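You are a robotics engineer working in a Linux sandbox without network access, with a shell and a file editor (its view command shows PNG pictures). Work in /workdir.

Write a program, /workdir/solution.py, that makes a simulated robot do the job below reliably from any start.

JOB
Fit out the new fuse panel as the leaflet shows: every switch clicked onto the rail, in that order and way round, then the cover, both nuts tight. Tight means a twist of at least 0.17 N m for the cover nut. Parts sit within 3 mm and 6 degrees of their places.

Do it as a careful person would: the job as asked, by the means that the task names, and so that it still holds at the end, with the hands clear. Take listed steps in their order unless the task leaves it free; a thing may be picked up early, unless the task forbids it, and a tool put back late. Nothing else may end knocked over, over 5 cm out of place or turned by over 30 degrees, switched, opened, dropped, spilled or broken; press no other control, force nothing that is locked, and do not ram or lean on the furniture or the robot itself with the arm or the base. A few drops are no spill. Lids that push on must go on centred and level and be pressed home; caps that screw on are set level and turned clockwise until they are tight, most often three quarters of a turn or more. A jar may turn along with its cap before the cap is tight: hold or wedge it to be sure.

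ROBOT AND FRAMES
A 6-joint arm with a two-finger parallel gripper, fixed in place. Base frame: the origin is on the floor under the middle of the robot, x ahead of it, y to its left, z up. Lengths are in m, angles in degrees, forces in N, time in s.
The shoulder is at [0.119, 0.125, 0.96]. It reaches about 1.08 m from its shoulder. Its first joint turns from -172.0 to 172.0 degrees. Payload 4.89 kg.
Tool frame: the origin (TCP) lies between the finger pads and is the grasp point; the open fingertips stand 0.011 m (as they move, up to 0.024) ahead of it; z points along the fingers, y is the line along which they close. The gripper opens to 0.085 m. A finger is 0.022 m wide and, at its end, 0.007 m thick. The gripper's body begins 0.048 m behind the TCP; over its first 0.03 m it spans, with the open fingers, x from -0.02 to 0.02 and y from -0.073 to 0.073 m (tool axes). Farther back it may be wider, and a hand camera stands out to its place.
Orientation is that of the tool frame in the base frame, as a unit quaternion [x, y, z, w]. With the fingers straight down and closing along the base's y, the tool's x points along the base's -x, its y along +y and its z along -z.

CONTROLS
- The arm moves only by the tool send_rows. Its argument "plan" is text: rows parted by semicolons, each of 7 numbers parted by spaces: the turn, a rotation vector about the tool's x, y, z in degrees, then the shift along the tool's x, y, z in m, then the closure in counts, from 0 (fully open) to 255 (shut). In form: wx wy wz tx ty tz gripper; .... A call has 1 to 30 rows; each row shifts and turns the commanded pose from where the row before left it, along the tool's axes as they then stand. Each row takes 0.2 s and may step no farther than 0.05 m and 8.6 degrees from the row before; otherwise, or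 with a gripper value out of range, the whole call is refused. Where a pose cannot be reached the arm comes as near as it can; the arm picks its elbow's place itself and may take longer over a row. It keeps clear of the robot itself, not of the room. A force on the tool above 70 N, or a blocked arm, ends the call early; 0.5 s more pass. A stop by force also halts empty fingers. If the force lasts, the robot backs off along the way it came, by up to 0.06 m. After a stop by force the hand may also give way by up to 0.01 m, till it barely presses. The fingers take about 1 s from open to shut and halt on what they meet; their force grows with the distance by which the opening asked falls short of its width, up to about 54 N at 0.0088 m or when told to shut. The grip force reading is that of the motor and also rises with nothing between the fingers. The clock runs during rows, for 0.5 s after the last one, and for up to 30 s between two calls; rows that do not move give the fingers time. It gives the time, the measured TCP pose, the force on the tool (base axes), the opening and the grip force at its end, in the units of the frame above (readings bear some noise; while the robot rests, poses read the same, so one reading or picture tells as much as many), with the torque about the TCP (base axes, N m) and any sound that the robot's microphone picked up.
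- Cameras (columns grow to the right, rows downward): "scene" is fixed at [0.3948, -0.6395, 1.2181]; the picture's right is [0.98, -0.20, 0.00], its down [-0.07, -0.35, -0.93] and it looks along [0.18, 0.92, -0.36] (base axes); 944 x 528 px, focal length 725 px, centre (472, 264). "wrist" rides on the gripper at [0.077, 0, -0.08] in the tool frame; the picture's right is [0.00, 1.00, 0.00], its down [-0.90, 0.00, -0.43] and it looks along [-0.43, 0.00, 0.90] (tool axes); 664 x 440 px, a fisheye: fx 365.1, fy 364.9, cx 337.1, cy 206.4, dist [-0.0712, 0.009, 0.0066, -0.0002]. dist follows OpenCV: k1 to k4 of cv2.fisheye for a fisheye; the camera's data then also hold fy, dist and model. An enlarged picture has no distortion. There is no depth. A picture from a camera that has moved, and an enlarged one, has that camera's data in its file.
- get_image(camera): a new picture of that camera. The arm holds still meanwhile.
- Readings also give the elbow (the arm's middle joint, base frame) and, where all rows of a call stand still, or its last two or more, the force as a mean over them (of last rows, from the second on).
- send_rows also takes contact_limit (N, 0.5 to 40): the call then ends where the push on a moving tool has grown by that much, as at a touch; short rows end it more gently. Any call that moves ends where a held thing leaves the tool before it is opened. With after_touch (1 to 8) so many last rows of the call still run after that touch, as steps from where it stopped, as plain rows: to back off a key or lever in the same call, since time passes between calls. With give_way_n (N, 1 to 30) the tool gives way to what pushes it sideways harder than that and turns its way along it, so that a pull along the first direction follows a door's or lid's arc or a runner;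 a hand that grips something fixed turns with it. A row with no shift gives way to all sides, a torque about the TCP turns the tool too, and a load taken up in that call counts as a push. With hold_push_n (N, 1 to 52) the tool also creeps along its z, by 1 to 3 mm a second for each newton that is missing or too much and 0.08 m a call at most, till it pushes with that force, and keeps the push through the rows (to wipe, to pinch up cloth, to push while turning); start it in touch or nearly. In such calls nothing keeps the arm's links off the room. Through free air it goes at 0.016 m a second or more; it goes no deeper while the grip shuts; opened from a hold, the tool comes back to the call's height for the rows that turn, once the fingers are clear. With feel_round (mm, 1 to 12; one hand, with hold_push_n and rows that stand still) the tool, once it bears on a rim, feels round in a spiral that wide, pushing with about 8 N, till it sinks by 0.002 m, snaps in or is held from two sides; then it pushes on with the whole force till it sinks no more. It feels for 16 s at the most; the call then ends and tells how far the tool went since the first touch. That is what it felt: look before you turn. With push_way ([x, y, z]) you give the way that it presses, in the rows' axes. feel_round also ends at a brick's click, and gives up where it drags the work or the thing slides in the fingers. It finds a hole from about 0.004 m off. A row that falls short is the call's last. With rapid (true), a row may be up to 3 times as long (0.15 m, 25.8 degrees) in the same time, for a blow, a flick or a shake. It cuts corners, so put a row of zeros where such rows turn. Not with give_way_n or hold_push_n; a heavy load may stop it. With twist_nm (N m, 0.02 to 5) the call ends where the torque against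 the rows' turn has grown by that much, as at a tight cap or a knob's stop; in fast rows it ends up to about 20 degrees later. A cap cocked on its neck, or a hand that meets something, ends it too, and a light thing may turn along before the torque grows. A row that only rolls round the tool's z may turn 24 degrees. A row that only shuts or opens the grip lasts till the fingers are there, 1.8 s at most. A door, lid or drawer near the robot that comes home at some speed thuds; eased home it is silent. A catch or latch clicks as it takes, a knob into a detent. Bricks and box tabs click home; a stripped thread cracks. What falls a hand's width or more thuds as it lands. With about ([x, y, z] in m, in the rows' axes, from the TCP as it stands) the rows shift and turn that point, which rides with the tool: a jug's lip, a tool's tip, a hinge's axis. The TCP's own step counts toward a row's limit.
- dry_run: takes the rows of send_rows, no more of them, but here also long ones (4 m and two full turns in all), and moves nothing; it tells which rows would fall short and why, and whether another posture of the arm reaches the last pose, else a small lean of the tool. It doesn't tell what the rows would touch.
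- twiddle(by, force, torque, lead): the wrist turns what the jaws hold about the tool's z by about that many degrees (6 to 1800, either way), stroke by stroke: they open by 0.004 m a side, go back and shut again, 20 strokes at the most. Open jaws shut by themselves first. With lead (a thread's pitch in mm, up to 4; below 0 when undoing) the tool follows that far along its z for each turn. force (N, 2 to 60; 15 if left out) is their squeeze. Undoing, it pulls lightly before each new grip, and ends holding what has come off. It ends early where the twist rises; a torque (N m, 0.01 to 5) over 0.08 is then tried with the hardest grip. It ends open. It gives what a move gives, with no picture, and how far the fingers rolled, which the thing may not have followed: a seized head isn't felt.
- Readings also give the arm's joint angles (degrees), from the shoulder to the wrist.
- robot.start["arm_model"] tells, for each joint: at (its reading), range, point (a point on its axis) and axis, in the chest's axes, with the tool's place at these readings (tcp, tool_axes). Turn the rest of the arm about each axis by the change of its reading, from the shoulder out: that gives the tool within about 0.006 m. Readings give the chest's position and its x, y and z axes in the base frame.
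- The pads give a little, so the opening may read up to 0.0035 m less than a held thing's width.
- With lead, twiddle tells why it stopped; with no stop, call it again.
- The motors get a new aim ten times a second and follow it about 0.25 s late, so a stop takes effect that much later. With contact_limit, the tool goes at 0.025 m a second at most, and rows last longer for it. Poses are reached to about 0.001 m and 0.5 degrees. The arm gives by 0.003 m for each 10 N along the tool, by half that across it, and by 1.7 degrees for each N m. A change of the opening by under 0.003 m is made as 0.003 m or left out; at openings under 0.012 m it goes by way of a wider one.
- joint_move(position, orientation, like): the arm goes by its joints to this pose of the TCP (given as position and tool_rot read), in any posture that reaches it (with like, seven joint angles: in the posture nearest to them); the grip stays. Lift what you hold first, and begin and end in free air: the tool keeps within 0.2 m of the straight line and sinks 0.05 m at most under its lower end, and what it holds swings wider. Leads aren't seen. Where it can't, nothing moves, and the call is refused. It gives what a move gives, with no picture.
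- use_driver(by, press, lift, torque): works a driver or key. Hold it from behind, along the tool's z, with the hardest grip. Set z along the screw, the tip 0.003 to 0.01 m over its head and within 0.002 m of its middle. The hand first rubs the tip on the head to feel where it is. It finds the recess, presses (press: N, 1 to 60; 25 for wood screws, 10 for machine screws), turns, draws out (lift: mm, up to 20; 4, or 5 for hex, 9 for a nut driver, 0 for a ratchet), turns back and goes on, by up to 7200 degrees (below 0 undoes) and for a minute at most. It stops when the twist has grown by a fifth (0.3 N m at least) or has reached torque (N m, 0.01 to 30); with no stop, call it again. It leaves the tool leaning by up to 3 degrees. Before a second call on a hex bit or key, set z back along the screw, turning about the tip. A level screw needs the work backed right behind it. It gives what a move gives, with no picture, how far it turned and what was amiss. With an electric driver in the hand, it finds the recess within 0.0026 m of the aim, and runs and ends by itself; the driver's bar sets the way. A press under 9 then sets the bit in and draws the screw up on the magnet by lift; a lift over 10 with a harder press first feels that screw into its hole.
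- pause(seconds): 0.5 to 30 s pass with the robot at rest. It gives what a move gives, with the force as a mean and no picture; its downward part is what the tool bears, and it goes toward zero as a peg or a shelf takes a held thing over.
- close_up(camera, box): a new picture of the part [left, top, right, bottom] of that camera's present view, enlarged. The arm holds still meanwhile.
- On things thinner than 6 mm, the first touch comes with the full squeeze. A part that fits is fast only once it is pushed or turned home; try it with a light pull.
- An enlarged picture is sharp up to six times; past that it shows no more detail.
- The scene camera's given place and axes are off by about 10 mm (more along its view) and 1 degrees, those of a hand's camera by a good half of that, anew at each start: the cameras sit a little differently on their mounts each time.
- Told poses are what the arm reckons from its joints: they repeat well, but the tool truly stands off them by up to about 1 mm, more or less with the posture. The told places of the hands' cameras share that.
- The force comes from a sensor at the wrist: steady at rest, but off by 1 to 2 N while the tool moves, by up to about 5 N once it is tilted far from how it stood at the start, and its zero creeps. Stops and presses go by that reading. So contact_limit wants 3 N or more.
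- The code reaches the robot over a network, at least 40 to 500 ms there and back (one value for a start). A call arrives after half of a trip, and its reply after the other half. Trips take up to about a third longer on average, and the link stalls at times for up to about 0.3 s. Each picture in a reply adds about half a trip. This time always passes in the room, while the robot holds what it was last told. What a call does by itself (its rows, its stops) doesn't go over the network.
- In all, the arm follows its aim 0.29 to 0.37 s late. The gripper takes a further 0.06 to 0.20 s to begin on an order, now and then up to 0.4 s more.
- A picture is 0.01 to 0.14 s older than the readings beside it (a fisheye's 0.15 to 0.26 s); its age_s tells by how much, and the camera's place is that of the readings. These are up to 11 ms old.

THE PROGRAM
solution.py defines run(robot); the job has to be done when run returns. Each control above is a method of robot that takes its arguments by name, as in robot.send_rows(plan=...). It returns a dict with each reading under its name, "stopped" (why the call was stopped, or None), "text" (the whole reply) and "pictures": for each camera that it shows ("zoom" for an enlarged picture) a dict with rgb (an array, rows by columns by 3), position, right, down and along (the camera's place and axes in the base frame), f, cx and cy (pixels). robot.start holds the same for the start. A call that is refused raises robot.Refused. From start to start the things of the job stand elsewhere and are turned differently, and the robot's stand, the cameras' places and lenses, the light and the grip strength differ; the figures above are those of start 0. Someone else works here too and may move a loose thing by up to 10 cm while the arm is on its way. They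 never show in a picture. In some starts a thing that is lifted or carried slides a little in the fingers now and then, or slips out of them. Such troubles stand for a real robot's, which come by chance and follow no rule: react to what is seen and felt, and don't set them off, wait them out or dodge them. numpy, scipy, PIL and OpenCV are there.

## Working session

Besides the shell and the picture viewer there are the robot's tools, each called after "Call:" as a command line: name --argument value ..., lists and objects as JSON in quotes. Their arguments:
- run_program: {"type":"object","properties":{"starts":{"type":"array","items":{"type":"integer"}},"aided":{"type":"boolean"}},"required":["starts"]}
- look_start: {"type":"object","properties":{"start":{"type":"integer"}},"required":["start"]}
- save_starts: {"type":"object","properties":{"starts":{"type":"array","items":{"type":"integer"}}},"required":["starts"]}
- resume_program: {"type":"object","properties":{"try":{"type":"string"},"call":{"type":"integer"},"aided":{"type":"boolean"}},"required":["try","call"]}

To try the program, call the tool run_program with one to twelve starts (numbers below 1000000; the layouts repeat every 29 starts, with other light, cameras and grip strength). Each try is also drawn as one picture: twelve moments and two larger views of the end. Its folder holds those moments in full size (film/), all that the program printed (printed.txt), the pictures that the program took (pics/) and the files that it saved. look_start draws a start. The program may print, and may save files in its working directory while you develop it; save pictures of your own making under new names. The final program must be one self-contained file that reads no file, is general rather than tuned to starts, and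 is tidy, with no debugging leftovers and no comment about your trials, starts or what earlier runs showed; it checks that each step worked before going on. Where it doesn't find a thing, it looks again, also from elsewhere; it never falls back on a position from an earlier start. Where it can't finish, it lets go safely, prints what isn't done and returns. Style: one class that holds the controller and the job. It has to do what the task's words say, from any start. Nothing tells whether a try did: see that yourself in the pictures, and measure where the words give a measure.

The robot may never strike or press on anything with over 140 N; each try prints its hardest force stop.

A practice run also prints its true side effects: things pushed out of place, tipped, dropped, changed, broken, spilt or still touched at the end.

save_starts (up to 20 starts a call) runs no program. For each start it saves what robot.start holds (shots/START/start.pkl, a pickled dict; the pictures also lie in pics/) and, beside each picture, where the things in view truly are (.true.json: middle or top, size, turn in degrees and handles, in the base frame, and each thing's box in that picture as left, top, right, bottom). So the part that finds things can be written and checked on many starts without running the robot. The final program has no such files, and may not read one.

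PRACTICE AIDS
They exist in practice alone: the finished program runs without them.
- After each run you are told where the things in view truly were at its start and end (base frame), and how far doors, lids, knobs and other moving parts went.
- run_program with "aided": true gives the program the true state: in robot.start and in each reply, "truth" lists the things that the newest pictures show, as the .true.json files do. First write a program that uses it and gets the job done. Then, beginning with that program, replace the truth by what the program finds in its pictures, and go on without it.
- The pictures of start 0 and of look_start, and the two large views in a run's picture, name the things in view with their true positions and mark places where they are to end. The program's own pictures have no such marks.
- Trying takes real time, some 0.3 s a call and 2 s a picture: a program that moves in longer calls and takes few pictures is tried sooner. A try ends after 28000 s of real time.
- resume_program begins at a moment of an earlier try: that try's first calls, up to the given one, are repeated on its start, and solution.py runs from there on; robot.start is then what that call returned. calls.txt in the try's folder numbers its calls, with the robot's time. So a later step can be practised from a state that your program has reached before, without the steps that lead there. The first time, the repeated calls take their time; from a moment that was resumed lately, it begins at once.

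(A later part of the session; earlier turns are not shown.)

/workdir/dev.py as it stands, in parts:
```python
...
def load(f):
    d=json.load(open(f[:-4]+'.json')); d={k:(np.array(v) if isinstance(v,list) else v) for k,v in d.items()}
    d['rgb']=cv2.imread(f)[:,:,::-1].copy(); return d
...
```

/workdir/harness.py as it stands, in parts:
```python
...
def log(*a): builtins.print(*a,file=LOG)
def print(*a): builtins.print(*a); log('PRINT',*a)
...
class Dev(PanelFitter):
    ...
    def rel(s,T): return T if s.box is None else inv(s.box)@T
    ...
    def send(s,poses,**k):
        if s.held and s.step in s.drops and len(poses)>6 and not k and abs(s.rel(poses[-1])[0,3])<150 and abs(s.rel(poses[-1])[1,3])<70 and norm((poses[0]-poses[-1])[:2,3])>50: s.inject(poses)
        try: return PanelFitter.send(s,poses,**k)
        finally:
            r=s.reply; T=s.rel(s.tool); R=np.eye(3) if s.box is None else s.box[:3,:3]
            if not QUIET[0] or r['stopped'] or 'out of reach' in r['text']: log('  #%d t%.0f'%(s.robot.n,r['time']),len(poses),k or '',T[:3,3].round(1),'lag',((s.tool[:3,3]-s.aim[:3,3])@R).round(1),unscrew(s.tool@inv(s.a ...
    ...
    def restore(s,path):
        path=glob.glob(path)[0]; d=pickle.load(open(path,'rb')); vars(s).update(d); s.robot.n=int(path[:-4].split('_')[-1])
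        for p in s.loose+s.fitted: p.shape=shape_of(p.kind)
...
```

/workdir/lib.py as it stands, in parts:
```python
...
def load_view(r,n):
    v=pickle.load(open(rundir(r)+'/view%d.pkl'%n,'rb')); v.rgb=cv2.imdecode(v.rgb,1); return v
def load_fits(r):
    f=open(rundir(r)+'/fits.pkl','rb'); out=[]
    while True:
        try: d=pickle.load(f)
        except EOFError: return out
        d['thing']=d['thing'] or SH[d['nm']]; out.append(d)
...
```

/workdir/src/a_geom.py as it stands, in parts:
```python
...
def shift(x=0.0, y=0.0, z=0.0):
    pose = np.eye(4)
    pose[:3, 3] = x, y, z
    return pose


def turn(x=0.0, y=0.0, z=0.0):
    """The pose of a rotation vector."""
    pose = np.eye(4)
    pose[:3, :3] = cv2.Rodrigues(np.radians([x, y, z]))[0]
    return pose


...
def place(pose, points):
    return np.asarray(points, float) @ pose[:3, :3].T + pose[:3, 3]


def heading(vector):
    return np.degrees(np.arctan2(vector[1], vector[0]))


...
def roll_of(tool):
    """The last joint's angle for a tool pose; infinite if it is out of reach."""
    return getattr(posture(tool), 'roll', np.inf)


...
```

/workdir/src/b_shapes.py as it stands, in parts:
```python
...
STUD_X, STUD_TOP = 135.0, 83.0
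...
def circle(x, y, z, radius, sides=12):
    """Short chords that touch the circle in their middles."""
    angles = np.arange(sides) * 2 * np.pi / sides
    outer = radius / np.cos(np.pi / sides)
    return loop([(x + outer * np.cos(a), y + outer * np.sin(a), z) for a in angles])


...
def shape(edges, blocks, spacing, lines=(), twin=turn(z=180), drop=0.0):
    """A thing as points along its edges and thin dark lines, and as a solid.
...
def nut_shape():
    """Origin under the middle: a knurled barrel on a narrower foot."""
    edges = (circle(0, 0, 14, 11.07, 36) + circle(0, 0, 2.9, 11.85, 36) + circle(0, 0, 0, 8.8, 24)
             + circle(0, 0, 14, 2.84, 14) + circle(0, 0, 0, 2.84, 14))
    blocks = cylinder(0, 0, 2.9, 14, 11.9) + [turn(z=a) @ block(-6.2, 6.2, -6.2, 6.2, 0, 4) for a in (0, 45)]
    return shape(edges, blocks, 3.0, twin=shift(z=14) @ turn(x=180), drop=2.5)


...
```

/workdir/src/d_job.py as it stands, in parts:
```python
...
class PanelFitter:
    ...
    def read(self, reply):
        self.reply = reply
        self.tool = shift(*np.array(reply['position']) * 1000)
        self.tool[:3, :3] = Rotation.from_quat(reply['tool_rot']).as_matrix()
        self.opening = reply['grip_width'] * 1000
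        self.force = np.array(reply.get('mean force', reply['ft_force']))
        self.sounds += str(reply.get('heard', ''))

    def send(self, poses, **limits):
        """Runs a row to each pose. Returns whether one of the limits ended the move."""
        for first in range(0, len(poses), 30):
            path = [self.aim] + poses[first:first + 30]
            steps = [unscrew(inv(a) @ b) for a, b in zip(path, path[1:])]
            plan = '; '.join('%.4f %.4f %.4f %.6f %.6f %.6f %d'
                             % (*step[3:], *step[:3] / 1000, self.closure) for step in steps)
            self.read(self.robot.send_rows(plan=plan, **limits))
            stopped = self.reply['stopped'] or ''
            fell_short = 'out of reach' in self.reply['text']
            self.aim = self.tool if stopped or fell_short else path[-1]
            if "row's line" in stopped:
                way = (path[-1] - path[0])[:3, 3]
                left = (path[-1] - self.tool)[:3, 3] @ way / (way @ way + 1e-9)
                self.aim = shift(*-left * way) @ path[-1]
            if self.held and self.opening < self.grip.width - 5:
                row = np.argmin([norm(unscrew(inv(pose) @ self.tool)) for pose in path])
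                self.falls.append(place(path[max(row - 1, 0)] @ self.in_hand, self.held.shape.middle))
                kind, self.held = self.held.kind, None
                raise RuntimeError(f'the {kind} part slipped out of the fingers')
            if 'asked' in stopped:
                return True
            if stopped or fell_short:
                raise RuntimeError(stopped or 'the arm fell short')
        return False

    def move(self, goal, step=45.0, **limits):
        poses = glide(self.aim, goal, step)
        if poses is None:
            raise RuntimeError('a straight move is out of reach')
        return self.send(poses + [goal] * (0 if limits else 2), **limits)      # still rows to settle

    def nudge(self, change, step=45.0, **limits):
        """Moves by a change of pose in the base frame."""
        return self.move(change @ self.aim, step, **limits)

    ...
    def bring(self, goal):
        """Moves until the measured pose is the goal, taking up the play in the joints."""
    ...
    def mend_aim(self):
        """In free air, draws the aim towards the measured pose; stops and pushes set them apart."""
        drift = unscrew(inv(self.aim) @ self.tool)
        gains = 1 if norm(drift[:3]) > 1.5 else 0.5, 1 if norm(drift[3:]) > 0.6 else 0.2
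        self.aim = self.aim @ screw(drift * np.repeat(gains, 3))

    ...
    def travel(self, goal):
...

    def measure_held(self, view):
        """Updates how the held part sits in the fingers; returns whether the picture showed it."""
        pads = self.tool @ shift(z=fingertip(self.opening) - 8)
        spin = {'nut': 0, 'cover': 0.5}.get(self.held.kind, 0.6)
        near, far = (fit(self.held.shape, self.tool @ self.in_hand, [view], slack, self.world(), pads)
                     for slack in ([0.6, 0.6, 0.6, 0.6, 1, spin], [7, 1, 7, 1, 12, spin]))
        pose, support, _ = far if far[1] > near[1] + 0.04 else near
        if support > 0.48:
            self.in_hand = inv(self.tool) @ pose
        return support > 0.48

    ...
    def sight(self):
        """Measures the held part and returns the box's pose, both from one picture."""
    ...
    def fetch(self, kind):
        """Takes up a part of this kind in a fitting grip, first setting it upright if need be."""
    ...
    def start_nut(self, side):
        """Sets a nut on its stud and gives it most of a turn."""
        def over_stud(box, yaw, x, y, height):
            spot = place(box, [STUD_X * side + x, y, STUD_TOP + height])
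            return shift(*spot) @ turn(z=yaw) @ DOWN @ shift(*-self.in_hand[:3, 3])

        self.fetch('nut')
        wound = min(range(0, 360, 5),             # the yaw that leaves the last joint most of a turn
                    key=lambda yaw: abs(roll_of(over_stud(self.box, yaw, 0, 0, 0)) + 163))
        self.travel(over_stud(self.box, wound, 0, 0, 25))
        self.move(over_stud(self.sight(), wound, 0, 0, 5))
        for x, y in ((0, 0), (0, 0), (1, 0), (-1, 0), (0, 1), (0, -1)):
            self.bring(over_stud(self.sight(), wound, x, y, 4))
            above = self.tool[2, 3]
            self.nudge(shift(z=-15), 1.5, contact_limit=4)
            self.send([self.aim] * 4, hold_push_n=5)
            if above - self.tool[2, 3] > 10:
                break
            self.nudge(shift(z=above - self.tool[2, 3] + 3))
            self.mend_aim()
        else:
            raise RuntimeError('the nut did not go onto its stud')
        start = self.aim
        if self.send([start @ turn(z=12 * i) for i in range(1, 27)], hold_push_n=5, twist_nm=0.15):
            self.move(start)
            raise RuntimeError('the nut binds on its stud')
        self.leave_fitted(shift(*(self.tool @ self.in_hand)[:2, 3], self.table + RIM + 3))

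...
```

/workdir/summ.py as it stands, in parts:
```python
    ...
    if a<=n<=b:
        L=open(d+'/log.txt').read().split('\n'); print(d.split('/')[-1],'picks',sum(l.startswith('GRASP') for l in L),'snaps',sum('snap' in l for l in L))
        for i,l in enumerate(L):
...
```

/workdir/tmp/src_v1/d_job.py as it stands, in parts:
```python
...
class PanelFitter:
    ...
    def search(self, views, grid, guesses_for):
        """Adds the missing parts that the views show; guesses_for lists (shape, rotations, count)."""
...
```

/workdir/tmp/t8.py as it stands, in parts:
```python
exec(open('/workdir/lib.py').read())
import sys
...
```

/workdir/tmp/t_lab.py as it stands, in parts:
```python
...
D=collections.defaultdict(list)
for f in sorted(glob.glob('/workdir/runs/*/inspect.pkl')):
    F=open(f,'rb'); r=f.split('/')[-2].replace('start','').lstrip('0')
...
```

View /workdir/tmp/a.png

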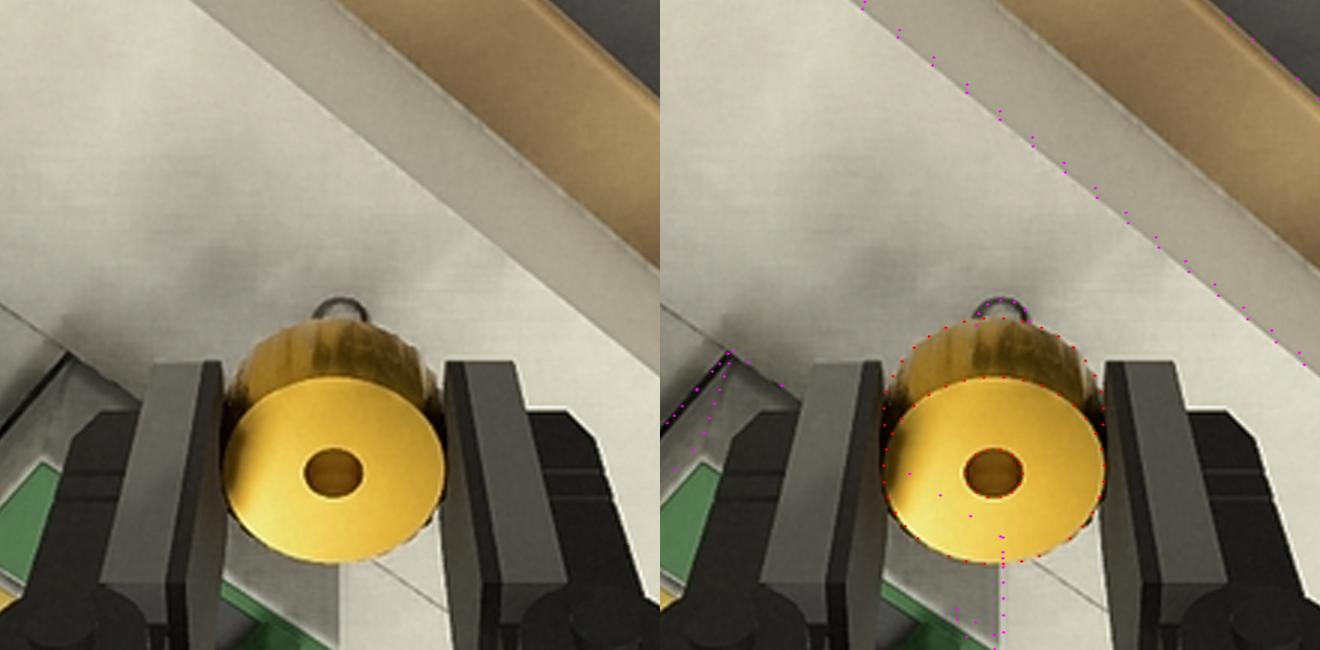

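```bash
cd /workdir && cat > tmp/t_nut.py <<'E'
exec(open('/workdir/lib.py').read())
import re,sys
for d in sorted(glob.glob('/workdir/runs/*')):
    if int(d.split('/')[-1][:3])<int(sys.argv[1]): continue
    r=d.split('/')[-1].replace('start','').lstrip('0'); L=open(d+'/log.txt').read().split('\n')
    sts=glob.glob(d+'/state_starting-the-*')
    if not sts: continue
    box0=pickle.load(open(sts[0],'rb'))['box']; fits=load_fits(r); row=''
    pos=lambda l:np.array(re.search(r'\[([^\]]*)\] lag',l).group(1).split(),float)
    for i,l in enumerate(L):
        if "{'hold_push_n': 5} " in l:
            n=int([x for x in L[:i] if x.startswith('MEASURE_HELD')][-1].split('#')[1]); F=[f for f in fits if f['n']==n]; v=load_view(r,n)
            nut=(F[1] if F[1]['r'][1]>F[0]['r'][1]+.04 else F[0])['r'][0]; box=F[-1]['r'][0]
            p=pos(L[i-1]); q=pos(l); above=pos(L[i-2])[2]
            at=nut[:3,3]+place(box0,p)-v.tool[:3,3]; side=np.sign(p[0])
            e=at-place(box,[135*side,0,83]); et=e@v.tool[:3,:3]; eb=e@box[:3,:3]
            yaw=heading((inv(box)@v.tool)[:3,0]); tilt=(inv(v.tool)@nut)[:2,2]*57.3
            ok=above-q[2]>10
            row+='\n   %-6s %+d yaw %4.0f box %s tool %s tilt %s sank %.1f %s'%(r,side,yaw,eb.round(1),et[:2].round(1),tilt.round(1),above-q[2],'' if ok else 'FAIL')
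    print(row[1:])
E
python3 tmp/t_nut.py 29
```

```text
   29_5   -1 yaw   70 box [-0.2 -0.3 -9.9] tool [-0.3 -0. ] tilt [ 0.7 -0.1] sank 13.7 
   29_5   +1 yaw   50 box [ -0.6  -0.9 -10.5] tool [-1.1  0.1] tilt [0.7 0.1] sank 14.4 
   29_6   -1 yaw   65 box [  0.1  -0.5 -10.4] tool [-0.4  0.3] tilt [0.5 0. ] sank 13.4 
   29_6   +1 yaw   40 box [ 0.  -0.4 -9.6] tool [-0.2  0.3] tilt [0.6 0.3] sank 13.7 
   31_10  -1 yaw   60 box [-0.1 -0.2 -0.8] tool [-0.2  0. ] tilt [2.1 0.8] sank 7.6 FAIL
   31_10  -1 yaw   60 box [-0.1  0.4  0.1] tool [ 0.3 -0.3] tilt [2.2 0.9] sank 3.3 FAIL
   31_10  -1 yaw   60 box [ 1.4 -0.4  0.1] tool [0.3 1.4] tilt [2.3 1. ] sank 4.4 FAIL
   31_10  -1 yaw   60 box [-1.1 -0.3 -1.4] tool [-0.8 -0.8] tilt [2.3 1.1] sank 13.4 
   31_10  +1 yaw   40 box [-0.9  0.2 -0.4] tool [-0.6 -0.7] tilt [0.6 0.1] sank 9.8 FAIL
   31_10  +1 yaw   40 box [-0.2  0.1 -0.2] tool [-0.1 -0.2] tilt [1.1 0.1] sank 4.7 FAIL
   31_10  +1 yaw   40 box [ 1.5 -0.1  0.4] tool [1.1 1. ] tilt [1.4 0.1] sank 3.9 FAIL
   31_10  +1 yaw   40 box [-1.2  0.4 -0.1] tool [-0.6 -1.1] tilt [1.8 0.1] sank 7.9 FAIL
   31_10  +1 yaw   40 box [-1.1  1.   0.1] tool [-0.2 -1.5] tilt [2.1 0.1] sank 4.1 FAIL
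   31_10  +1 yaw   40 box [ 0.1 -0.8 -0.5] tool [-0.4  0.7] tilt [2.3 0. ] sank 4.9 FAIL
   31_10  +1 yaw   40 box [1.  0.1 0.7] tool [0.8 0.5] tilt [ 1.  -0.1] sank 3.8 FAIL
   31_10  +1 yaw   40 box [ 0.1 -0.4 -0.4] tool [-0.2  0.4] tilt [ 1.3 -0.2] sank 4.7 FAIL
   31_10  +1 yaw   40 box [0.3 0.4 0.1] tool [ 0.5 -0.1] tilt [ 1.5 -0.2] sank 3.9 FAIL
   31_10  +1 yaw   40 box [-1.3 -0.  -0.8] tool [-1.  -0.8] tilt [ 1.8 -0.2] sank 12.6 
   32_12  -1 yaw   60 box [-0.1  0.2 -1.8] tool [ 0.1 -0.2] tilt [ 0.4 -0.2] sank 9.4 FAIL
   32_12  -1 yaw   60 box [  0.1  -1.  -10.4] tool [-0.8  0.5] tilt [ 0.6 -0.3] sank 14.6 
   32_14  -1 yaw   65 box [ -0.2  -0.4 -10.4] tool [-0.5  0. ] tilt [0.6 0.1] sank 14.3 
   32_14  +1 yaw   46 box [ -0.9  -0.2 -10.7] tool [-0.8 -0.5] tilt [ 0.4 -0.1] sank 14.6 
   32_15  -1 yaw   70 box [-0.2 -0.3 -1.6] tool [-0.4 -0. ] tilt [ 0.7 -0.1] sank 10.3 
   32_15  +1 yaw   50 box [-0.1 -0.2 -1.3] tool [-0.2  0. ] tilt [0.6 0.2] sank 9.8 FAIL
   32_15  +1 yaw   50 box [-0.7 -0.  -1.5] tool [-0.5 -0.5] tilt [0.8 0.2] sank 7.5 FAIL
   32_15  +1 yaw   50 box [ 1.1 -0.2 -0.9] tool [0.5 1. ] tilt [1.1 0.2] sank 4.9 FAIL
   32_15  +1 yaw   50 box [ -1.3  -0.6 -10.9] tool [-1.4 -0.4] tilt [1.3 0.2] sank 14.8 
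   32_16  -1 yaw   55 box [-0.5 -0.3 -1. ] tool [-0.5 -0.2] tilt [1.7 0.4] sank 5.5 FAIL
   32_16  -1 yaw   55 box [ 0.2 -0.1 -0.7] tool [-0.   0.2] tilt [1.8 0.4] sank 4.9 FAIL
   32_16  -1 yaw   55 box [ 0.8  0.3 -0.7] tool [0.7 0.5] tilt [1.8 0.5] sank 4.6 FAIL
   32_16  -1 yaw   55 box [-0.6 -0.2 -1. ] tool [-0.5 -0.4] tilt [1.9 0.6] sank 5.0 FAIL
   32_16  -1 yaw   55 box [-0.1  1.1 -0.4] tool [ 0.8 -0.7] tilt [2.  0.6] sank 4.2 FAIL
   32_16  -1 yaw   55 box [-0.5 -1.3 -1.7] tool [-1.4  0.4] tilt [2.1 0.7] sank 12.7 
   32_16  +1 yaw   30 box [-0.3  0.3  0.3] tool [-0.1 -0.3] tilt [1.6 0.2] sank 3.7 FAIL
   32_16  +1 yaw   30 box [-0.4 -0.1 -0.8] tool [-0.4 -0.1] tilt [1.7 0.3] sank 9.8 FAIL
   32_16  +1 yaw   30 box [ 1.2 -0.7  0.2] tool [0.7 1.2] tilt [1.9 0.4] sank 4.2 FAIL
   32_16  +1 yaw   30 box [-0.9 -0.6 -9.9] tool [-1.1  0.1] tilt [1.9 0.5] sank 13.7 
   32_17  -1 yaw   65 box [ 0.1 -0.1 -3.9] tool [-0.   0.1] tilt [0.9 0.2] sank 11.8 
   32_18  -1 yaw   55 box [ 0.6  0.4 -0.7] tool [0.7 0.3] tilt [ 0.7 -0.2] sank 5.7 FAIL
   32_18  -1 yaw   55 box [ -0.3  -0.9 -10.6] tool [-1.   0.2] tilt [ 1.  -0.2] sank 14.7 
   32_18  +1 yaw   35 box [-0.3 -0.2 -0. ] tool [-0.3  0. ] tilt [0.6 0.1] sank 12.5 
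   33_12  +1 yaw   40 box [-0.2 -0.7 -9.9] tool [-0.6  0.5] tilt [0.5 0.1] sank 13.9 
   34_17  +1 yaw   45 box [ 0.  -0.1 -1.7] tool [-0.   0.1] tilt [ 1.8 -0. ] sank 6.2 FAIL
   34_17  +1 yaw   45 box [-0.  -0.1 -1.6] tool [-0.1  0.1] tilt [ 1.8 -0. ] sank 5.5 FAIL
   34_17  +1 yaw   45 box [ 1.1  0.2 -1.7] tool [0.9 0.6] tilt [1.9 0. ] sank 5.3 FAIL
   34_17  +1 yaw   45 box [ -1.1  -1.1 -10.7] tool [-1.5  0. ] tilt [1.9 0. ] sank 14.3 
   35_19  -1 yaw   65 box [  0.1  -0.7 -10.3] tool [-0.6  0.4] tilt [ 0.7 -0.1] sank 14.0 
   35_19  +1 yaw   45 box [-0.1  0.4  0.1] tool [ 0.2 -0.4] tilt [ 1.4 -0.3] sank 3.6 FAIL
   35_19  +1 yaw   45 box [ 0.  -0.2  0.2] tool [-0.1  0.1] tilt [ 1.4 -0.4] sank 4.4 FAIL
   35_19  +1 yaw   45 box [ 0.9  0.1 -0.1] tool [0.7 0.5] tilt [ 1.5 -0.5] sank 3.6 FAIL
   35_19  +1 yaw   45 box [-1.6 -0.3  0.1] tool [-1.3 -0.9] tilt [ 1.6 -0.5] sank 3.6 FAIL
   35_19  +1 yaw   45 box [0.7 1.1 0.1] tool [ 1.2 -0.3] tilt [ 1.8 -0.5] sank 4.0 FAIL
   35_19  +1 yaw   45 box [ -0.4  -1.8 -10. ] tool [-1.6  1. ] tilt [ 1.9 -0.6] sank 13.3 
   35_21  -1 yaw   70 box [ 0.5 -0.1 -0.6] tool [0.1 0.5] tilt [0.7 0.2] sank 13.0 
   35_21  +1 yaw   45 box [ 0.3 -0.4 -0.7] tool [-0.1  0.5] tilt [2.6 0.1] sank 4.4 FAIL
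   35_21  +1 yaw   45 box [ -0.3  -0.6 -10.7] tool [-0.5  0.2] tilt [2.5 0.2] sank 15.0 
   35_22  -1 yaw   55 box [-0.4 -0.3 -9.7] tool [-0.5 -0.1] tilt [0.7 0.1] sank 13.9 
   35_22  +1 yaw   35 box [-0.5 -0.2 -9.3] tool [-0.5 -0.1] tilt [1.1 0.3] sank 13.3 
   35_23  -1 yaw   50 box [-0.3  0.  -0.1] tool [-0.2 -0.3] tilt [ 0.3 -0.1] sank 12.3 
   35_23  +1 yaw   35 box [ 0.4 -0.4  0.6] tool [0.2 0.5] tilt [ 0.8 -0.1] sank 3.8 FAIL
   35_23  +1 yaw   35 box [ 0.1 -0.3  0.6] tool [-0.1  0.3] tilt [ 0.9 -0.1] sank 3.5 FAIL
   35_23  +1 yaw   35 box [ 0.9 -0.6  0.3] tool [0.4 1. ] tilt [ 1.1 -0.2] sank 3.1 FAIL
   35_23  +1 yaw   35 box [-0.4  0.4  0.5] tool [-0.1 -0.5] tilt [ 1.2 -0.2] sank 3.9 FAIL
   35_23  +1 yaw   35 box [-0.3  1.4 -0. ] tool [ 0.6 -1.3] tilt [ 1.4 -0.3] sank 4.2 FAIL
   35_23  +1 yaw   35 box [-0.9 -1.1 -9.6] tool [-1.5  0.4] tilt [ 1.5 -0.3] sank 13.4 
   35_24  -1 yaw   60 box [ -1.5  -0.3 -10.2] tool [-1.1 -1.1] tilt [0.5 0.2] sank 13.9 
   35_24  +1 yaw   40 box [0.1 0.1 0.7] tool [ 0.1 -0.1] tilt [0.7 0.2] sank 2.8 FAIL
   35_24  +1 yaw   40 box [-0.  -0.2  0.6] tool [-0.1  0.1] tilt [0.9 0.1] sank 3.9 FAIL
   35_24  +1 yaw   40 box [1.  0.2 0.4] tool [0.9 0.5] tilt [1.1 0.1] sank 3.4 FAIL
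   35_24  +1 yaw   40 box [-1.3  0.3  0.5] tool [-0.8 -1.1] tilt [1.3 0.1] sank 3.6 FAIL
   35_24  +1 yaw   40 box [-0.4  1.2  0.3] tool [ 0.4 -1.2] tilt [1.4 0.1] sank 3.9 FAIL
   35_24  +1 yaw   40 box [-0.8 -1.2 -1. ] tool [-1.4  0.4] tilt [1.5 0. ] sank 6.9 FAIL
   35_24  +1 yaw   40 box [-0.9 -0.8 -9.2] tool [-1.2  0. ] tilt [ 0.6 -0. ] sank 13.2 
   35_26  -1 yaw   65 box [ 0.3  0.5 -0.9] tool [0.5 0. ] tilt [1.6 0. ] sank 5.0 FAIL
   35_26  -1 yaw   65 box [ 0.8 -0.5 -0.9] tool [-0.2  0.9] tilt [1.6 0. ] sank 4.8 FAIL
   35_26  -1 yaw   65 box [ 1.2  0.1 -1.1] tool [0.6 1.1] tilt [1.6 0.1] sank 4.2 FAIL
   35_26  -1 yaw   65 box [ -0.9  -1.1 -10.3] tool [-1.3 -0.3] tilt [1.6 0. ] sank 14.2 
   35_26  +1 yaw   45 box [ 0.2  0.4 -0.2] tool [ 0.4 -0.2] tilt [ 1.8 -0.2] sank 4.5 FAIL
   35_26  +1 yaw   45 box [-0.1  0.2 -0.3] tool [ 0.  -0.2] tilt [ 1.9 -0.3] sank 4.7 FAIL
   35_26  +1 yaw   45 box [ 1.   0.3 -0.2] tool [0.9 0.5] tilt [ 1.9 -0.3] sank 4.2 FAIL
   35_26  +1 yaw   45 box [-1.4  0.  -0.4] tool [-1. -1.] tilt [ 2.  -0.3] sank 4.6 FAIL
   35_26  +1 yaw   45 box [ 0.5  0.8 -0.3] tool [ 0.9 -0.2] tilt [ 2.  -0.3] sank 3.7 FAIL
   35_26  +1 yaw   45 box [-0.2 -0.8 -0.2] tool [-0.7  0.5] tilt [ 2.1 -0.3] sank 4.1 FAIL
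   35_26  +1 yaw   45 box [-0.2  0.  -0.1] tool [-0.1 -0.2] tilt [2.1 0. ] sank 4.0 FAIL
   35_26  +1 yaw   45 box [ 0.2  1.  -0.2] tool [ 0.8 -0.5] tilt [ 2. -0.] sank 5.0 FAIL
   35_26  +1 yaw   45 box [ 0.5  0.1 -0.5] tool [0.5 0.3] tilt [ 2.2 -0.1] sank 4.0 FAIL
   35_26  +1 yaw   45 box [-0.8  0.1 -0.2] tool [-0.5 -0.7] tilt [ 2.2 -0.1] sank 4.3 FAIL
   35_26  +1 yaw   45 box [-0.1  0.7 -0.1] tool [ 0.4 -0.6] tilt [ 2.3 -0.1] sank 4.7 FAIL
   35_26  +1 yaw   45 box [ 0.1 -0.9 -0.4] tool [-0.6  0.7] tilt [ 2.3 -0.1] sank 4.7 FAIL
   35_26  +1 yaw   45 box [-0.5 -0.3 -0.2] tool [-0.6 -0.2] tilt [0.6 0.1] sank 10.5 
```

```bash
cd /workdir && cat > tmp/t_nut2.py <<'E'
exec(open('/workdir/lib.py').read())
cases=[]
for d in sorted(glob.glob('/workdir/runs/03[2-5]*')):
    r=d.split('/')[-1].replace('start','').lstrip('0')
    if not glob.glob(d+'/state_starting-the-*'): continue
    F=[f for f in load_fits(r) if f['nm']=='nut']; prev=None
    for f in F:
        if f['by']=='measure_held' and prev is not None and prev['by']=='confirm' and f['pose'][2,2]>.999 and load_view(r,f['n']).tool[2,2]<-.999:
            cases.append((load_view(r,f['n']),f['pose']))
        prev=f
print(len(cases))
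def model(rt=11.07,rl=11.85,zl=2.9,rh=2.84):
    edges = (circle(0, 0, 14, rt, 36) + circle(0, 0, zl, rl, 36) + circle(0, 0, 0, 8.8, 24)+ circle(0, 0, 14, rh, 14) + circle(0, 0, 0, rh, 14))
    return shape(edges,NUT.blocks,3.0)
def test(**k):
    M=model(**k); out=[]
    for v,p in cases:
        pads=v.tool@shift(z=15.7); q=p
        for _ in range(3): q,s,n=fit(M,q,[v],[.6,.6,.6,.01,.01,0],NOTHING,pads)
        q2=q
        for _ in range(4): q2,s2,n=fit(M,q2,[v],[.6,.6,.6,.6,3,0],NOTHING,pads)
        out.append([s,*((q[:3,3]-p[:3,3])@v.tool[:3,:3]),s2,(inv(v.tool)@q2)[0,2]*57.3])
    out=np.array(out); print(k,out.mean(0),out.std(0))
test()
for rl in (11.3,11.55): test(rl=rl)
for zl in (2.4,3.4,3.9): test(zl=zl)
for rt in (10.9,11.2): test(rt=rt)
for rh in (2.7,3.0): test(rh=rh)
E
python3 tmp/t_nut2.py
```

```text
27
{} [ 0.85 -0.11 -0.01  0.32  0.88  1.33] [0.04 0.48 0.34 0.3  0.03 0.35]
{'rl': 11.3} [ 0.87  0.51  0.01 -0.33  0.88 -0.66] [0.02 0.5  0.36 0.29 0.02 0.44]
{'rl': 11.55} [ 0.88  0.21 -0.   -0.01  0.89  0.26] [0.02 0.51 0.35 0.3  0.02 0.41]
{'zl': 2.4} [ 0.77 -0.01 -0.    0.22  0.83  1.66] [0.04 0.42 0.34 0.32 0.05 0.65]
{'zl': 3.4} [ 0.88  0.13 -0.01  0.08  0.89  0.54] [0.03 0.49 0.35 0.3  0.02 0.33]
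{'zl': 3.9} [ 0.88  0.4  -0.01 -0.2   0.88 -0.24] [0.02 0.48 0.35 0.3  0.02 0.32]
{'rt': 10.9} [ 0.79  0.33 -0.01 -0.28  0.86  2.36] [0.04 0.44 0.35 0.32 0.03 0.35]
{'rt': 11.2} [ 0.86 -0.46 -0.01  0.79  0.88  0.57] [0.03 0.5  0.34 0.29 0.02 0.36]
{'rh': 2.7} [ 0.82 -0.07 -0.    0.26  0.85  1.42] [0.03 0.47 0.35 0.3  0.02 0.37]
{'rh': 3.0} [ 0.84 -0.17 -0.01  0.39  0.87  1.2 ] [0.04 0.48 0.34 0.29 0.03 0.34]
```

```bash
cd /workdir && sed -i 's/circle(0, 0, 2.9, 11.85, 36)/circle(0, 0, 2.9, 11.5, 36)/' src/b_shapes.py && ls runs/035_start26/state_start* && cat > solution.py <<'E'
exec(open('/workdir/harness.py').read())
def run(robot):
    s=Dev(robot); s.restore('/workdir/runs/035_start26/state_starting-the-right-nut_584.pkl'); side=1
    def over_stud(box, yaw, x, y, height):
        spot = place(box, [STUD_X * side + x, y, STUD_TOP + height])
        return shift(*spot) @ turn(z=yaw) @ DOWN @ shift(*-s.in_hand[:3, 3])
    s.fetch('nut')
    wound = min(range(0, 360, 5), key=lambda yaw: abs(roll_of(over_stud(s.box, yaw, 0, 0, 0)) + 163))
    s.travel(over_stud(s.box, wound, 0, 0, 25))
    s.move(over_stud(s.sight(), wound, 0, 0, 5))
    for x,y in ((0,0),(1.5,0),(0,1.5),(-1.5,0),(0,-1.5),(.8,.8),(2,-1)):
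        s.bring(over_stud(s.sight(), wound, x, y, 4)); above=s.tool[2,3]; log('TRY',x,y)
        s.nudge(shift(z=-15), 1.5, contact_limit=4)
        log('TRY touch',round(above-s.tool[2,3],1))
        t=s.reply['time']
        try: s.send([s.aim]*4,hold_push_n=8,feel_round=3)
        except RuntimeError as e: log('TRY error')
        log('TRY felt',round(above-s.tool[2,3],1),s.rel(s.tool)[:3,3],s.force,round(s.reply['time']-t,1),s.reply['stopped'],'|',s.reply['text'][:300].replace('\n',' / '))
        s.aim=s.tool
        s.nudge(shift(z=above - s.tool[2, 3] + 3)); s.mend_aim()
E
```

```text
runs/035_start26/state_starting-the-left-nut_432.pkl
runs/035_start26/state_starting-the-right-nut_584.pkl
```

Call:
resume_program --try "035_start26" --call 584

```text
start 26: the program ran to its end; ended at 1241 s after 57 calls; force stops 0; side effects: fb nut1 is still touched; picture: runs/036_start26/film.png
truly, at the start (base frame, m): fuse panel cover middle [0.487, 0.265, 0.749], turned -43.0 degrees; main switch middle [0.877, 0.02, 0.758], turned -3.0 degrees; earth trip switch middle [0.494, 0.632, 0.758], turned -84.0 degrees; grey breaker middle [0.349, 0.528, 0.779], turned -26.0 degrees; grey breaker middle [0.964, 0.229, 0.779], turned -39.0 degrees; blue breaker middle [0.64, 0.106, 0.779], turned -35.0 degrees; blue breaker middle [0.415, 0.718, 0.779], turned -42.0 degrees; orange breaker middle [0.688, 0.073, 0.779], turned -66.0 degrees; green breaker middle [0.398, 0.487, 0.779], turned -39.0 degrees; yellow breaker middle [0.338, 0.635, 0.779], turned -28.0 degrees; green breaker middle [0.725, 0.212, 0.779], turned -38.0 degrees; cover nut middle [0.233, 0.627, 0.747], turned 78.0 degrees; cover nut middle [0.779, 0.158, 0.747], turned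 146.0 degrees
truly, at the end (base frame, m): fuse panel cover middle [0.616, 0.403, 0.815], turned -45.0 degrees; main switch middle [0.551, 0.467, 0.796], turned -45.0 degrees; earth trip switch middle [0.577, 0.442, 0.796], turned -45.0 degrees; grey breaker middle [0.596, 0.422, 0.796], turned -45.0 degrees; grey breaker middle [0.609, 0.409, 0.796], turned -45.0 degrees; blue breaker middle [0.634, 0.384, 0.796], turned -45.0 degrees; blue breaker middle [0.622, 0.397, 0.796], turned -45.0 degrees; orange breaker middle [0.647, 0.371, 0.796], turned -45.0 degrees; green breaker middle [0.686, 0.332, 0.796], turned -45.0 degrees; yellow breaker middle [0.673, 0.345, 0.796], turned -45.0 degrees; green breaker middle [0.66, 0.358, 0.796], turned -45.0 degrees; cover nut middle [0.52, 0.499, 0.816], turned -43.0 degrees; cover nut middle [0.711, 0.308, 0.837], turned 15.0 degrees; fuse panel leaflet middle [0.759, 0.646, 0.873], turned -43.0 degrees
```

```bash
cd /workdir; grep -E "^TRY|slide" runs/036_start26/log.txt | cut -c1-520
```

```text
   slide [-0.6  -0.34  0.29  0.22  0.04 -0.04] True
   slide [-0.59 -0.13  0.54  0.28 -0.04 -0.04] True
TRY 0 0
TRY touch 12.5
TRY error
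TRY felt 12.6 [135.71  -0.25 103.7 ] [-1.3   0.31  8.35] 6.4 stopped in row 4: it sank and bears again, or is held from two sides; the commanded pose is now the measured one | time: 1158.4 / position: [0.7117, 0.3075, 0.8445] / tool_rot: [1.0, 0.0, 0.003, -0.003] / ft_force: [-1.0, 2.3, 0.8] / mean force: [-1.3, 0.31, 8.35] / moment: [-0.22, -0.15, 0.02] / grip_width: 0.0231 / finger_force: 58.3 / joint angles: [14.5, 39.5, 0.0, 81.6, 121.6, 89.7, -165.6] / elbow: [0.3199, 0.074, 1.288] / jo
   slide [-0.8  -0.76  0.45  0.31 -0.24 -0.04] True
TRY 1.5 0
TRY touch 2.5
TRY error
TRY felt 12.7 [135.56   0.03 103.7 ] [-0.35  0.95  7.09] 5.8 stopped in row 4: it sank and bears again, or is held from two sides; the commanded pose is now the measured one | time: 1168.6 / position: [0.7118, 0.3078, 0.8445] / tool_rot: [1.0, 0.0, 0.003, 0.002] / ft_force: [0.0, 1.2, 1.5] / mean force: [-0.35, 0.95, 7.09] / moment: [-0.24, -0.06, 0.02] / grip_width: 0.0231 / finger_force: 58.5 / joint angles: [14.6, 39.6, 0.0, 81.3, 121.1, 90.2, -165.3] / elbow: [0.32, 0.0751, 1.2869] / joi
   slide [-0.5  -0.38  0.73  0.31 -0.26 -0.04] True
TRY 0 1.5
TRY touch 2.6
TRY error
TRY felt 12.6 [135.64   0.1  103.9 ] [-1.06  1.09  6.92] 4.7 stopped in row 4: it sank and bears again, or is held from two sides; the commanded pose is now the measured one | time: 1179.2 / position: [0.7119, 0.3078, 0.8447] / tool_rot: [1.0, -0.001, 0.0, 0.001] / ft_force: [0.1, 0.9, 1.7] / mean force: [-1.06, 1.09, 6.92] / moment: [-0.18, -0.04, 0.01] / grip_width: 0.0231 / finger_force: 58.4 / joint angles: [14.6, 39.7, 0.0, 81.0, 120.7, 90.1, -165.4] / elbow: [0.3209, 0.0749, 1.287] / j
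   slide [-0.74 -0.27  0.66  0.29 -0.19 -0.04] True
TRY -1.5 0
TRY touch 12.1
TRY felt 13.2 [135.78  -0.18 103.  ] [0.56 1.73 7.16] 17.3 None | time: 1202.2 / position: [0.7118, 0.3075, 0.8438] / tool_rot: [1.0, -0.011, -0.001, -0.003] / ft_force: [-1.2, 3.2, 4.7] / mean force: [0.56, 1.73, 7.16] / moment: [-0.18, -0.09, 0.02] / grip_width: 0.0231 / finger_force: 58.3 / joint angles: [14.4, 39.7, 0.0, 81.1, 120.8, 89.7, -164.4] / elbow: [0.3212, 0.074, 1.287
   slide [-0.94 -0.15  0.46  0.22 -0.14 -0.04] True
TRY 0 -1.5
TRY touch 13.9
TRY error
TRY felt 14.0 [135.64  -0.18 103.1 ] [-0.63  1.98  8.11] 6.6 stopped in row 4: it sank and bears again, or is held from two sides; the commanded pose is now the measured one | time: 1216.0 / position: [0.7117, 0.3076, 0.8439] / tool_rot: [1.0, 0.0, 0.006, 0.0] / ft_force: [0.9, 2.8, 1.0] / mean force: [-0.63, 1.98, 8.11] / moment: [-0.27, -0.01, 0.03] / grip_width: 0.0231 / finger_force: 59.1 / joint angles: [14.6, 39.5, 0.0, 81.7, 121.9, 90.1, -165.4] / elbow: [0.3201, 0.075, 1.288] / joint
   slide [-0.67 -0.14  0.59  0.16 -0.33 -0.04] True
TRY 0.8 0.8
TRY touch 2.1
TRY error
TRY felt 12.4 [135.64   0.24 103.3 ] [-1.84  0.69  6.37] 4.1 stopped in row 4: it sank and bears again, or is held from two sides; the commanded pose is now the measured one | time: 1225.9 / position: [0.712, 0.3079, 0.8441] / tool_rot: [1.0, 0.0, -0.006, 0.003] / ft_force: [-0.2, 1.8, 1.4] / mean force: [-1.84, 0.69, 6.37] / moment: [-0.29, -0.09, 0.01] / grip_width: 0.0231 / finger_force: 59.1 / joint angles: [14.6, 40.1, 0.0, 80.2, 119.5, 90.2, -165.4] / elbow: [0.3229, 0.0759, 1.2848] / 
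   slide [-0.93 -0.11  0.65  0.17  0.08 -0.04] True
TRY 2 -1
TRY touch 3.0
TRY error
TRY felt 13.3 [135.49   0.1  103.4 ] [-0.69  1.89  6.94] 5.2 stopped in row 4: it sank and bears again, or is held from two sides; the commanded pose is now the measured one | time: 1239.6 / position: [0.7118, 0.3079, 0.8442] / tool_rot: [1.0, 0.0, -0.001, 0.002] / ft_force: [0.5, 1.9, 2.1] / mean force: [-0.69, 1.89, 6.94] / moment: [-0.26, -0.03, 0.04] / grip_width: 0.0231 / finger_force: 59.1 / joint angles: [14.6, 39.8, 0.0, 80.9, 120.5, 90.2, -165.4] / elbow: [0.321, 0.0752, 1.2871] / j
```

```bash
cd /workdir && python3 - <<'E'
p='src/d_job.py'; s=open(p).read()
old=s[s.index("        def over_stud(box, yaw, x, y, height):"):s.index("        start = self.aim\n        if self.send([start @ turn(z=12")]
new='''        def over_stud(box, yaw, height):
            spot = place(box, [STUD_X * side, 0, STUD_TOP + height])
            return shift(*spot) @ turn(z=yaw) @ DOWN @ shift(*-self.in_hand[:3, 3])

        self.fetch('nut')
        wound = min(range(0, 360, 5),             # the yaw that leaves the last joint most of a turn
                    key=lambda yaw: abs(roll_of(over_stud(self.box, yaw, 0)) + 163))
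        self.travel(over_stud(self.box, wound, 25))
        self.move(over_stud(self.sight(), wound, 5))
        for _ in range(3):
            self.bring(over_stud(self.sight(), wound, 4))
            above = self.tool[2, 3]
            self.nudge(shift(z=-15), 1.5, contact_limit=4)
            if above - self.tool[2, 3] < 11:
                self.send([self.aim] * 4, hold_push_n=8, feel_round=3)
            self.send([self.aim] * 4, hold_push_n=5)
            if above - self.tool[2, 3] > 10:
                break
            self.nudge(shift(z=above - self.tool[2, 3] + 3))
            self.mend_aim()
        else:
            raise RuntimeError('the nut did not go onto its stud')
'''
s=s.replace(old,new)
s=s.replace("            if 'asked' in stopped:\n","            if 'asked' in stopped or 'it sank' in stopped:\n")
open(p,'w').write(s)
E
grep -nE "^(STEP|PRINT|STOCK|ABOUT|   adopt|   plan)" runs/035_start22/log.txt | cut -c1-330 | head -24; grep -n -B14 "fingers met" runs/035_start22/log.txt | cut -c1-190
```

```text
1:STEP #0 finding the box and the parts
4:   adopt 1s []
5:   adopt 162s [('nut', [357.0, -247.0, -0.0]), ('nut', [-285.0, 21.0, 0.0]), ('red', [508.0, -55.0, 18.0]), ('black', [-312.0, 141.0, 18.0]), ('yellow', [-346.0, -97.0, 0.0]), ('orange', [292.0, -173.0, 0.0]), ('grey', [-185.0, -205.0, 0.0]), ('blue', [232.0, -150.0, 0.0]), ('green', [-213.0, -87.0, 0.0]), ('blue', [-285.0, -9
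7:   adopt 1s []
8:   adopt 0s []
10:   adopt 1s []
11:   adopt 0s []
13:ABOUT #90 7 [-130. -100.    0.]
14:   adopt 24s [('cover', [37.0, -181.0, -0.0])]
15:STOCK 401.9s mount [-0.01 -3.41 -6.88  0.43  0.26  0.22] box [685.4  332.8  740.19] missing []
16:STEP #90 switch 1 (red)
18:   plan 3.0s width 45 grip [  20.62    0.     69.9  -155.88   -0.     90.  ] goal [ 415.   -105.      0.      0.      0.    -75.02]
31:PRINT switch 1 (red): the fingers met something on the way to the red part
35:   adopt 1s []
36:   adopt 14s [('nut', [357.0, -247.0, 0.0]), ('nut', [-285.0, 21.0, 0.0]), ('red', [467.0, -112.0, 18.0]), ('black', [-312.0, 141.0, 18.0]), ('grey', [-185.0, -205.0, -0.0]), ('orange', [292.0, -173.0, 0.0]), ('blue', [232.0, -150.0, 0.0]), ('yellow', [-346.0, -96.0, 0.0]), ('green', [-213.0, -87.0, 0.0]), ('blue', [-285.0, -
38:ABOUT #127 4 [509. -55.  18.]
39:   adopt 7s []
41:   adopt 1s []
42:   adopt 0s []
44:   adopt 1s []
45:   adopt 0s []
47:ABOUT #178 4 [509. -55.  18.]
48:   adopt 5s []
50:ABOUT #194 7 [  37. -181.   -0.]
17-PLAN_MOVE #90 red
18-   plan 3.0s width 45 grip [  20.62    0.     69.9  -155.88   -0.     90.  ] goal [ 415.   -105.      0.      0.      0.    -75.02]
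19-REACH #90 red
20-  #91 t224 2  [-91.  -55.3 249.7] lag [0.3 0.  0.1] [-0.13 -0.1  -0.09] F [ 0.2 -0.4  0.2] w54.5    
21-  #92 t229 17  [418.7 -10.2  91. ] lag [-0.3  0.6  0.5] [0.21 0.18 0.08] F [ 0.2 -0.5 -1. ] w54.5    
22-CONFIRM #92 red
23-      fit dbl sup 0.82 n 193 [-0.43  0.25 -0.19 -0.11 -0.    0.  ]
24-      fit brk sup 0.71 n 37 [-0.49  0.56 -0.02 -0.    0.    0.09]
25-GRASP #93 red
26-  #94 t232 3  [432.4 -16.5  66.9] lag [0.5 0.3 0.7] [0.21 0.18 0.19] F [ 0.4 -0.3 -0.6] w54.5    
27-  #95 t234 4 {'contact_limit': 6} [440.9 -20.5  50.4] lag [0.7 0.4 0.3] [0.01 0.01 0.1 ] F [-0.1 -0.3 -1. ] w54.5  stopped in row 4: the force on the tool changed by  
28-LET_GO #95 54
29-  #96 t236 2  [440.9 -20.5  50.1] lag [ 0.7  0.4 -0. ] [ 0.03 -0.1   0.11] F [-0.  -0.2 -0.8] w54.5    
30-  #97 t238 6  [413.9  -7.2 101.8] lag [ 0.5  0.3 -0.3] [0.12 0.03 0.12] F [-0.  -0.1 -0.9] w54.5    
31:PRINT switch 1 (red): the fingers met something on the way to the red part
```

```bash
cd /workdir && grep -n -B9 "not where it was" runs/035_start21/log.txt | cut -c1-170; grep -nE "^(STEP|PRINT|   plan)" runs/035_start21/log.txt | cut -c1-150 | head -50
```

```text
68-      fit brk sup 0.76 n 12 [ 0.68 -0.96  0.01  0.   -0.   -0.77]
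69-GRASP #214 red
70-  #215 t624 3  [213.   97.2  74.2] lag [-0.6  0.2  0.3] [0.02 0.05 0.22] F [ 0.2  0.8 -0.5] w54.0    
71-  #216 t626 5 {'contact_limit': 6} [208.4  99.4  42.3] lag [ 0.   0.5 -0.1] [0.02 0.05 0.22] F [-0.2  0.5 -0.1] w54.0    
72-CONFIRM #216 red
73-      fit dbl sup 0.09 n 144 [ 0.07 -1.53 -2.66 -0.39  0.   -0.  ]
74-LET_GO #217 54
75-  #218 t628 2  [208.5  99.5  42.5] lag [0.1 0.6 0.1] [0.02 0.05 0.22] F [-0.2  0.4 -0.1] w54.0    
76-  #219 t631 6  [217.9  95.8 101.8] lag [-0.2  0.5  0.3] [0.02 0.05 0.22] F [-0.   0.3 -0.4] w54.0    
77:PRINT switch 1 (red): the red part is not where it was
--
807-      fit brk sup 0.68 n 112 [-14.56  -0.29   0.3    0.22  11.64  -0.2 ]
808-   slide [-4.45 -0.8   4.35 -0.34 11.57 -0.4 ] True
809-  #834 t2249 4  [-304.3   75.4   82.3] lag [0.5 0.4 0.1] [ 0.15 -0.05 -0.  ] F [ 0.1  1.1 -2.1] w44.8    
810-  #835 t2251 7 {'contact_limit': 4} [-304.8   75.    76.5] lag [0.  0.1 0. ] [0.27 0.02 0.07] F [-0.1  0.6 -0.2] w44.8  stopped in row 7: the force on the tool change
811-LET_GO #835 54
812-  #836 t2253 2  [-304.8   75.    76.6] lag [0.  0.1 0.1] [0.27 0.02 0.07] F [ 0.   0.8 -0.7] w54.0    
813-  #837 t2256 6  [-268.7   84.8  123.2] lag [ 0.2 -0.1 -0.3] [0.27 0.02 0.07] F [-0.2  0.8 -1.1] w54.0    
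814-CONFIRM #837 blue
815-      fit brk sup 0.21 n 163 [ 5.15 -0.09 -0.05 -0.    0.    4.87]
816:PRINT switch 6 (blue): the blue part is not where it was
--
1170-      fit brk sup 0.74 n 115 [ 0.83  0.19  0.36 -0.26 -0.55  0.06]
1171-   slide [-4.91  0.12  5.83 -0.1  11.81 -0.39] True
1172-  #1121 t2940 3  [228.8 -22.6  83.6] lag [ 0.4  0.7 -0. ] [ 0.12 -0.02 -0.06] F [-1.1  0.1 -1.7] w44.8    
1173-  #1122 t2943 7 {'contact_limit': 4} [228.6 -22.5  77.6] lag [0.1 0.8 0. ] [ 0.08 -0.02  0.01] F [-1.   0.  -0.5] w44.8  stopped in row 7: the force on the tool chan
1174-LET_GO #1122 54
1175-  #1123 t2945 2  [228.6 -22.5  77.7] lag [0.1 0.8 0.1] [ 0.08 -0.02  0.01] F [-1.3 -0.2 -0.4] w54.0    
1176-  #1124 t2947 5  [201.9   2.7 124.4] lag [-0.2 -0.1 -0.4] [ 0.08 -0.02  0.01] F [-1.5  0.3 -0.4] w54.0    
1177-CONFIRM #1124 green
1178-      fit brk sup 0.19 n 165 [-2.64 -0.32  0.    0.    0.   -0.16]
1179:PRINT switch 10 (green): the green part is not where it was
1:STEP #0 finding the box and the parts
16:STEP #90 switch 1 (red)
18:   plan 8.5s width 47 grip [ 17.49 -35.    23.5   69.28 -69.28 -69.28] goal [202.82 114.98  17.93 119.26 -15.73 119.26]
38:PRINT switch 1 (red): the red part slipped out of the fingers
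62:   plan 1.0s width 45 grip [ 24.49   0.    59.77   0.   -80.     0.  ] goal [202.82 114.98  17.93 119.26 -15.73 119.26]
77:PRINT switch 1 (red): the red part is not where it was
100:   plan 0.3s width 45 grip [  20.62    0.     69.9  -155.88   -0.     90.  ] goal [380.   -70.     0.     0.     0.   -45.03]
165:PRINT switch 1 (red): the red part slipped out of the fingers
189:   plan 1.6s width 45 grip [ 20.67   0.    56.86   0.   -70.     0.  ] goal [312.18  60.02   8.83 -11.79 -89.44 -11.79]
227:   plan 0.3s width 45 grip [  19.9     0.     72.38 -169.14   -0.     61.56] goal [380.   -70.     0.     0.     0.   -45.03]
321:STEP #532 switch 2 (black)
323:   plan 1.9s width 45 grip [ 23.81   0.    61.    -0.   -90.    -0.  ] goal [-393.3     0.43   17.93   11.76  -89.44   11.76]
359:   plan 0.4s width 45 grip [  19.9     0.     72.38   -0.   -140.     -0.  ] goal [-390.      0.      0.      0.      0.     14.97]
446:STEP #594 switch 3 (grey)
468:PRINT switch 3 (grey): the grey part slipped out of the fingers
486:   plan 5.5s width 17.66 grip [ -0.   -40.81  14.95 -54.34  54.34  77.6 ] goal [-282.81  -25.05   41.5   -61.54  -80.16   80.16]
572:STEP #716 switch 4 (grey)
574:   plan 0.3s width 17.66 grip [  -0.    -16.59   65.77 -104.09 -104.09  -37.89] goal [-285.    -35.      0.      0.      0.    104.97]
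664:STEP #759 switch 5 (blue)
666:   plan 0.3s width 45 grip [  18.89    0.     68.9    -0.   -120.     -0.  ] goal [310.    70.     0.     0.     0.   -45.03]
747:STEP #802 switch 6 (blue)
749:   plan 0.3s width 45 grip [ 15.81   0.    61.    -0.   -90.    -0.  ] goal [-316.67   63.01    8.83   11.76  -89.44   11.76]
782:   plan 0.3s width 45 grip [  16.71    0.     72.02   -0.   -130.     -0.  ] goal [-320.     70.      0.      0.      0.     14.97]
816:PRINT switch 6 (blue): the blue part is not where it was
846:PRINT switch 6 (blue): the blue part slipped out of the fingers
858:   plan 0.7s width 47 grip [-15.49 -35.    23.5   69.28  69.28  69.28] goal [-222.76   62.21    8.83  100.86   41.75 -100.86]
891:   plan 0.2s width 45 grip [-16.71   0.    72.02   0.   130.     0.  ] goal [-250.     70.      0.     -0.     -0.   -165.03]
969:STEP #1016 switch 7 (orange)
1017:STEP #1040 switch 8 (green)
1067:STEP #1066 switch 9 (yellow)
1112:STEP #1089 switch 10 (green)
1114:   plan 1.5s width 45 grip [ 15.81   0.    61.    -0.   -90.    -0.  ] goal [264.54 -26.2    8.83  58.09 -75.74  58.09]
1147:   plan 0.3s width 45 grip [  16.71    0.     72.02   -0.   -130.     -0.  ] goal [240.   -35.     0.     0.     0.   134.97]
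1179:PRINT switch 10 (green): the green part is not where it was
1239:STEP #1227 the cover
1279:STEP #1248 starting the left nut
1317:STEP #1270 tightening the left nut
1429:STEP #1379 starting the right nut
1480:STEP #1409 tightening the right nut
1592:STEP #1518 withdrawing
1594:PRINT The panel is fitted out.
```

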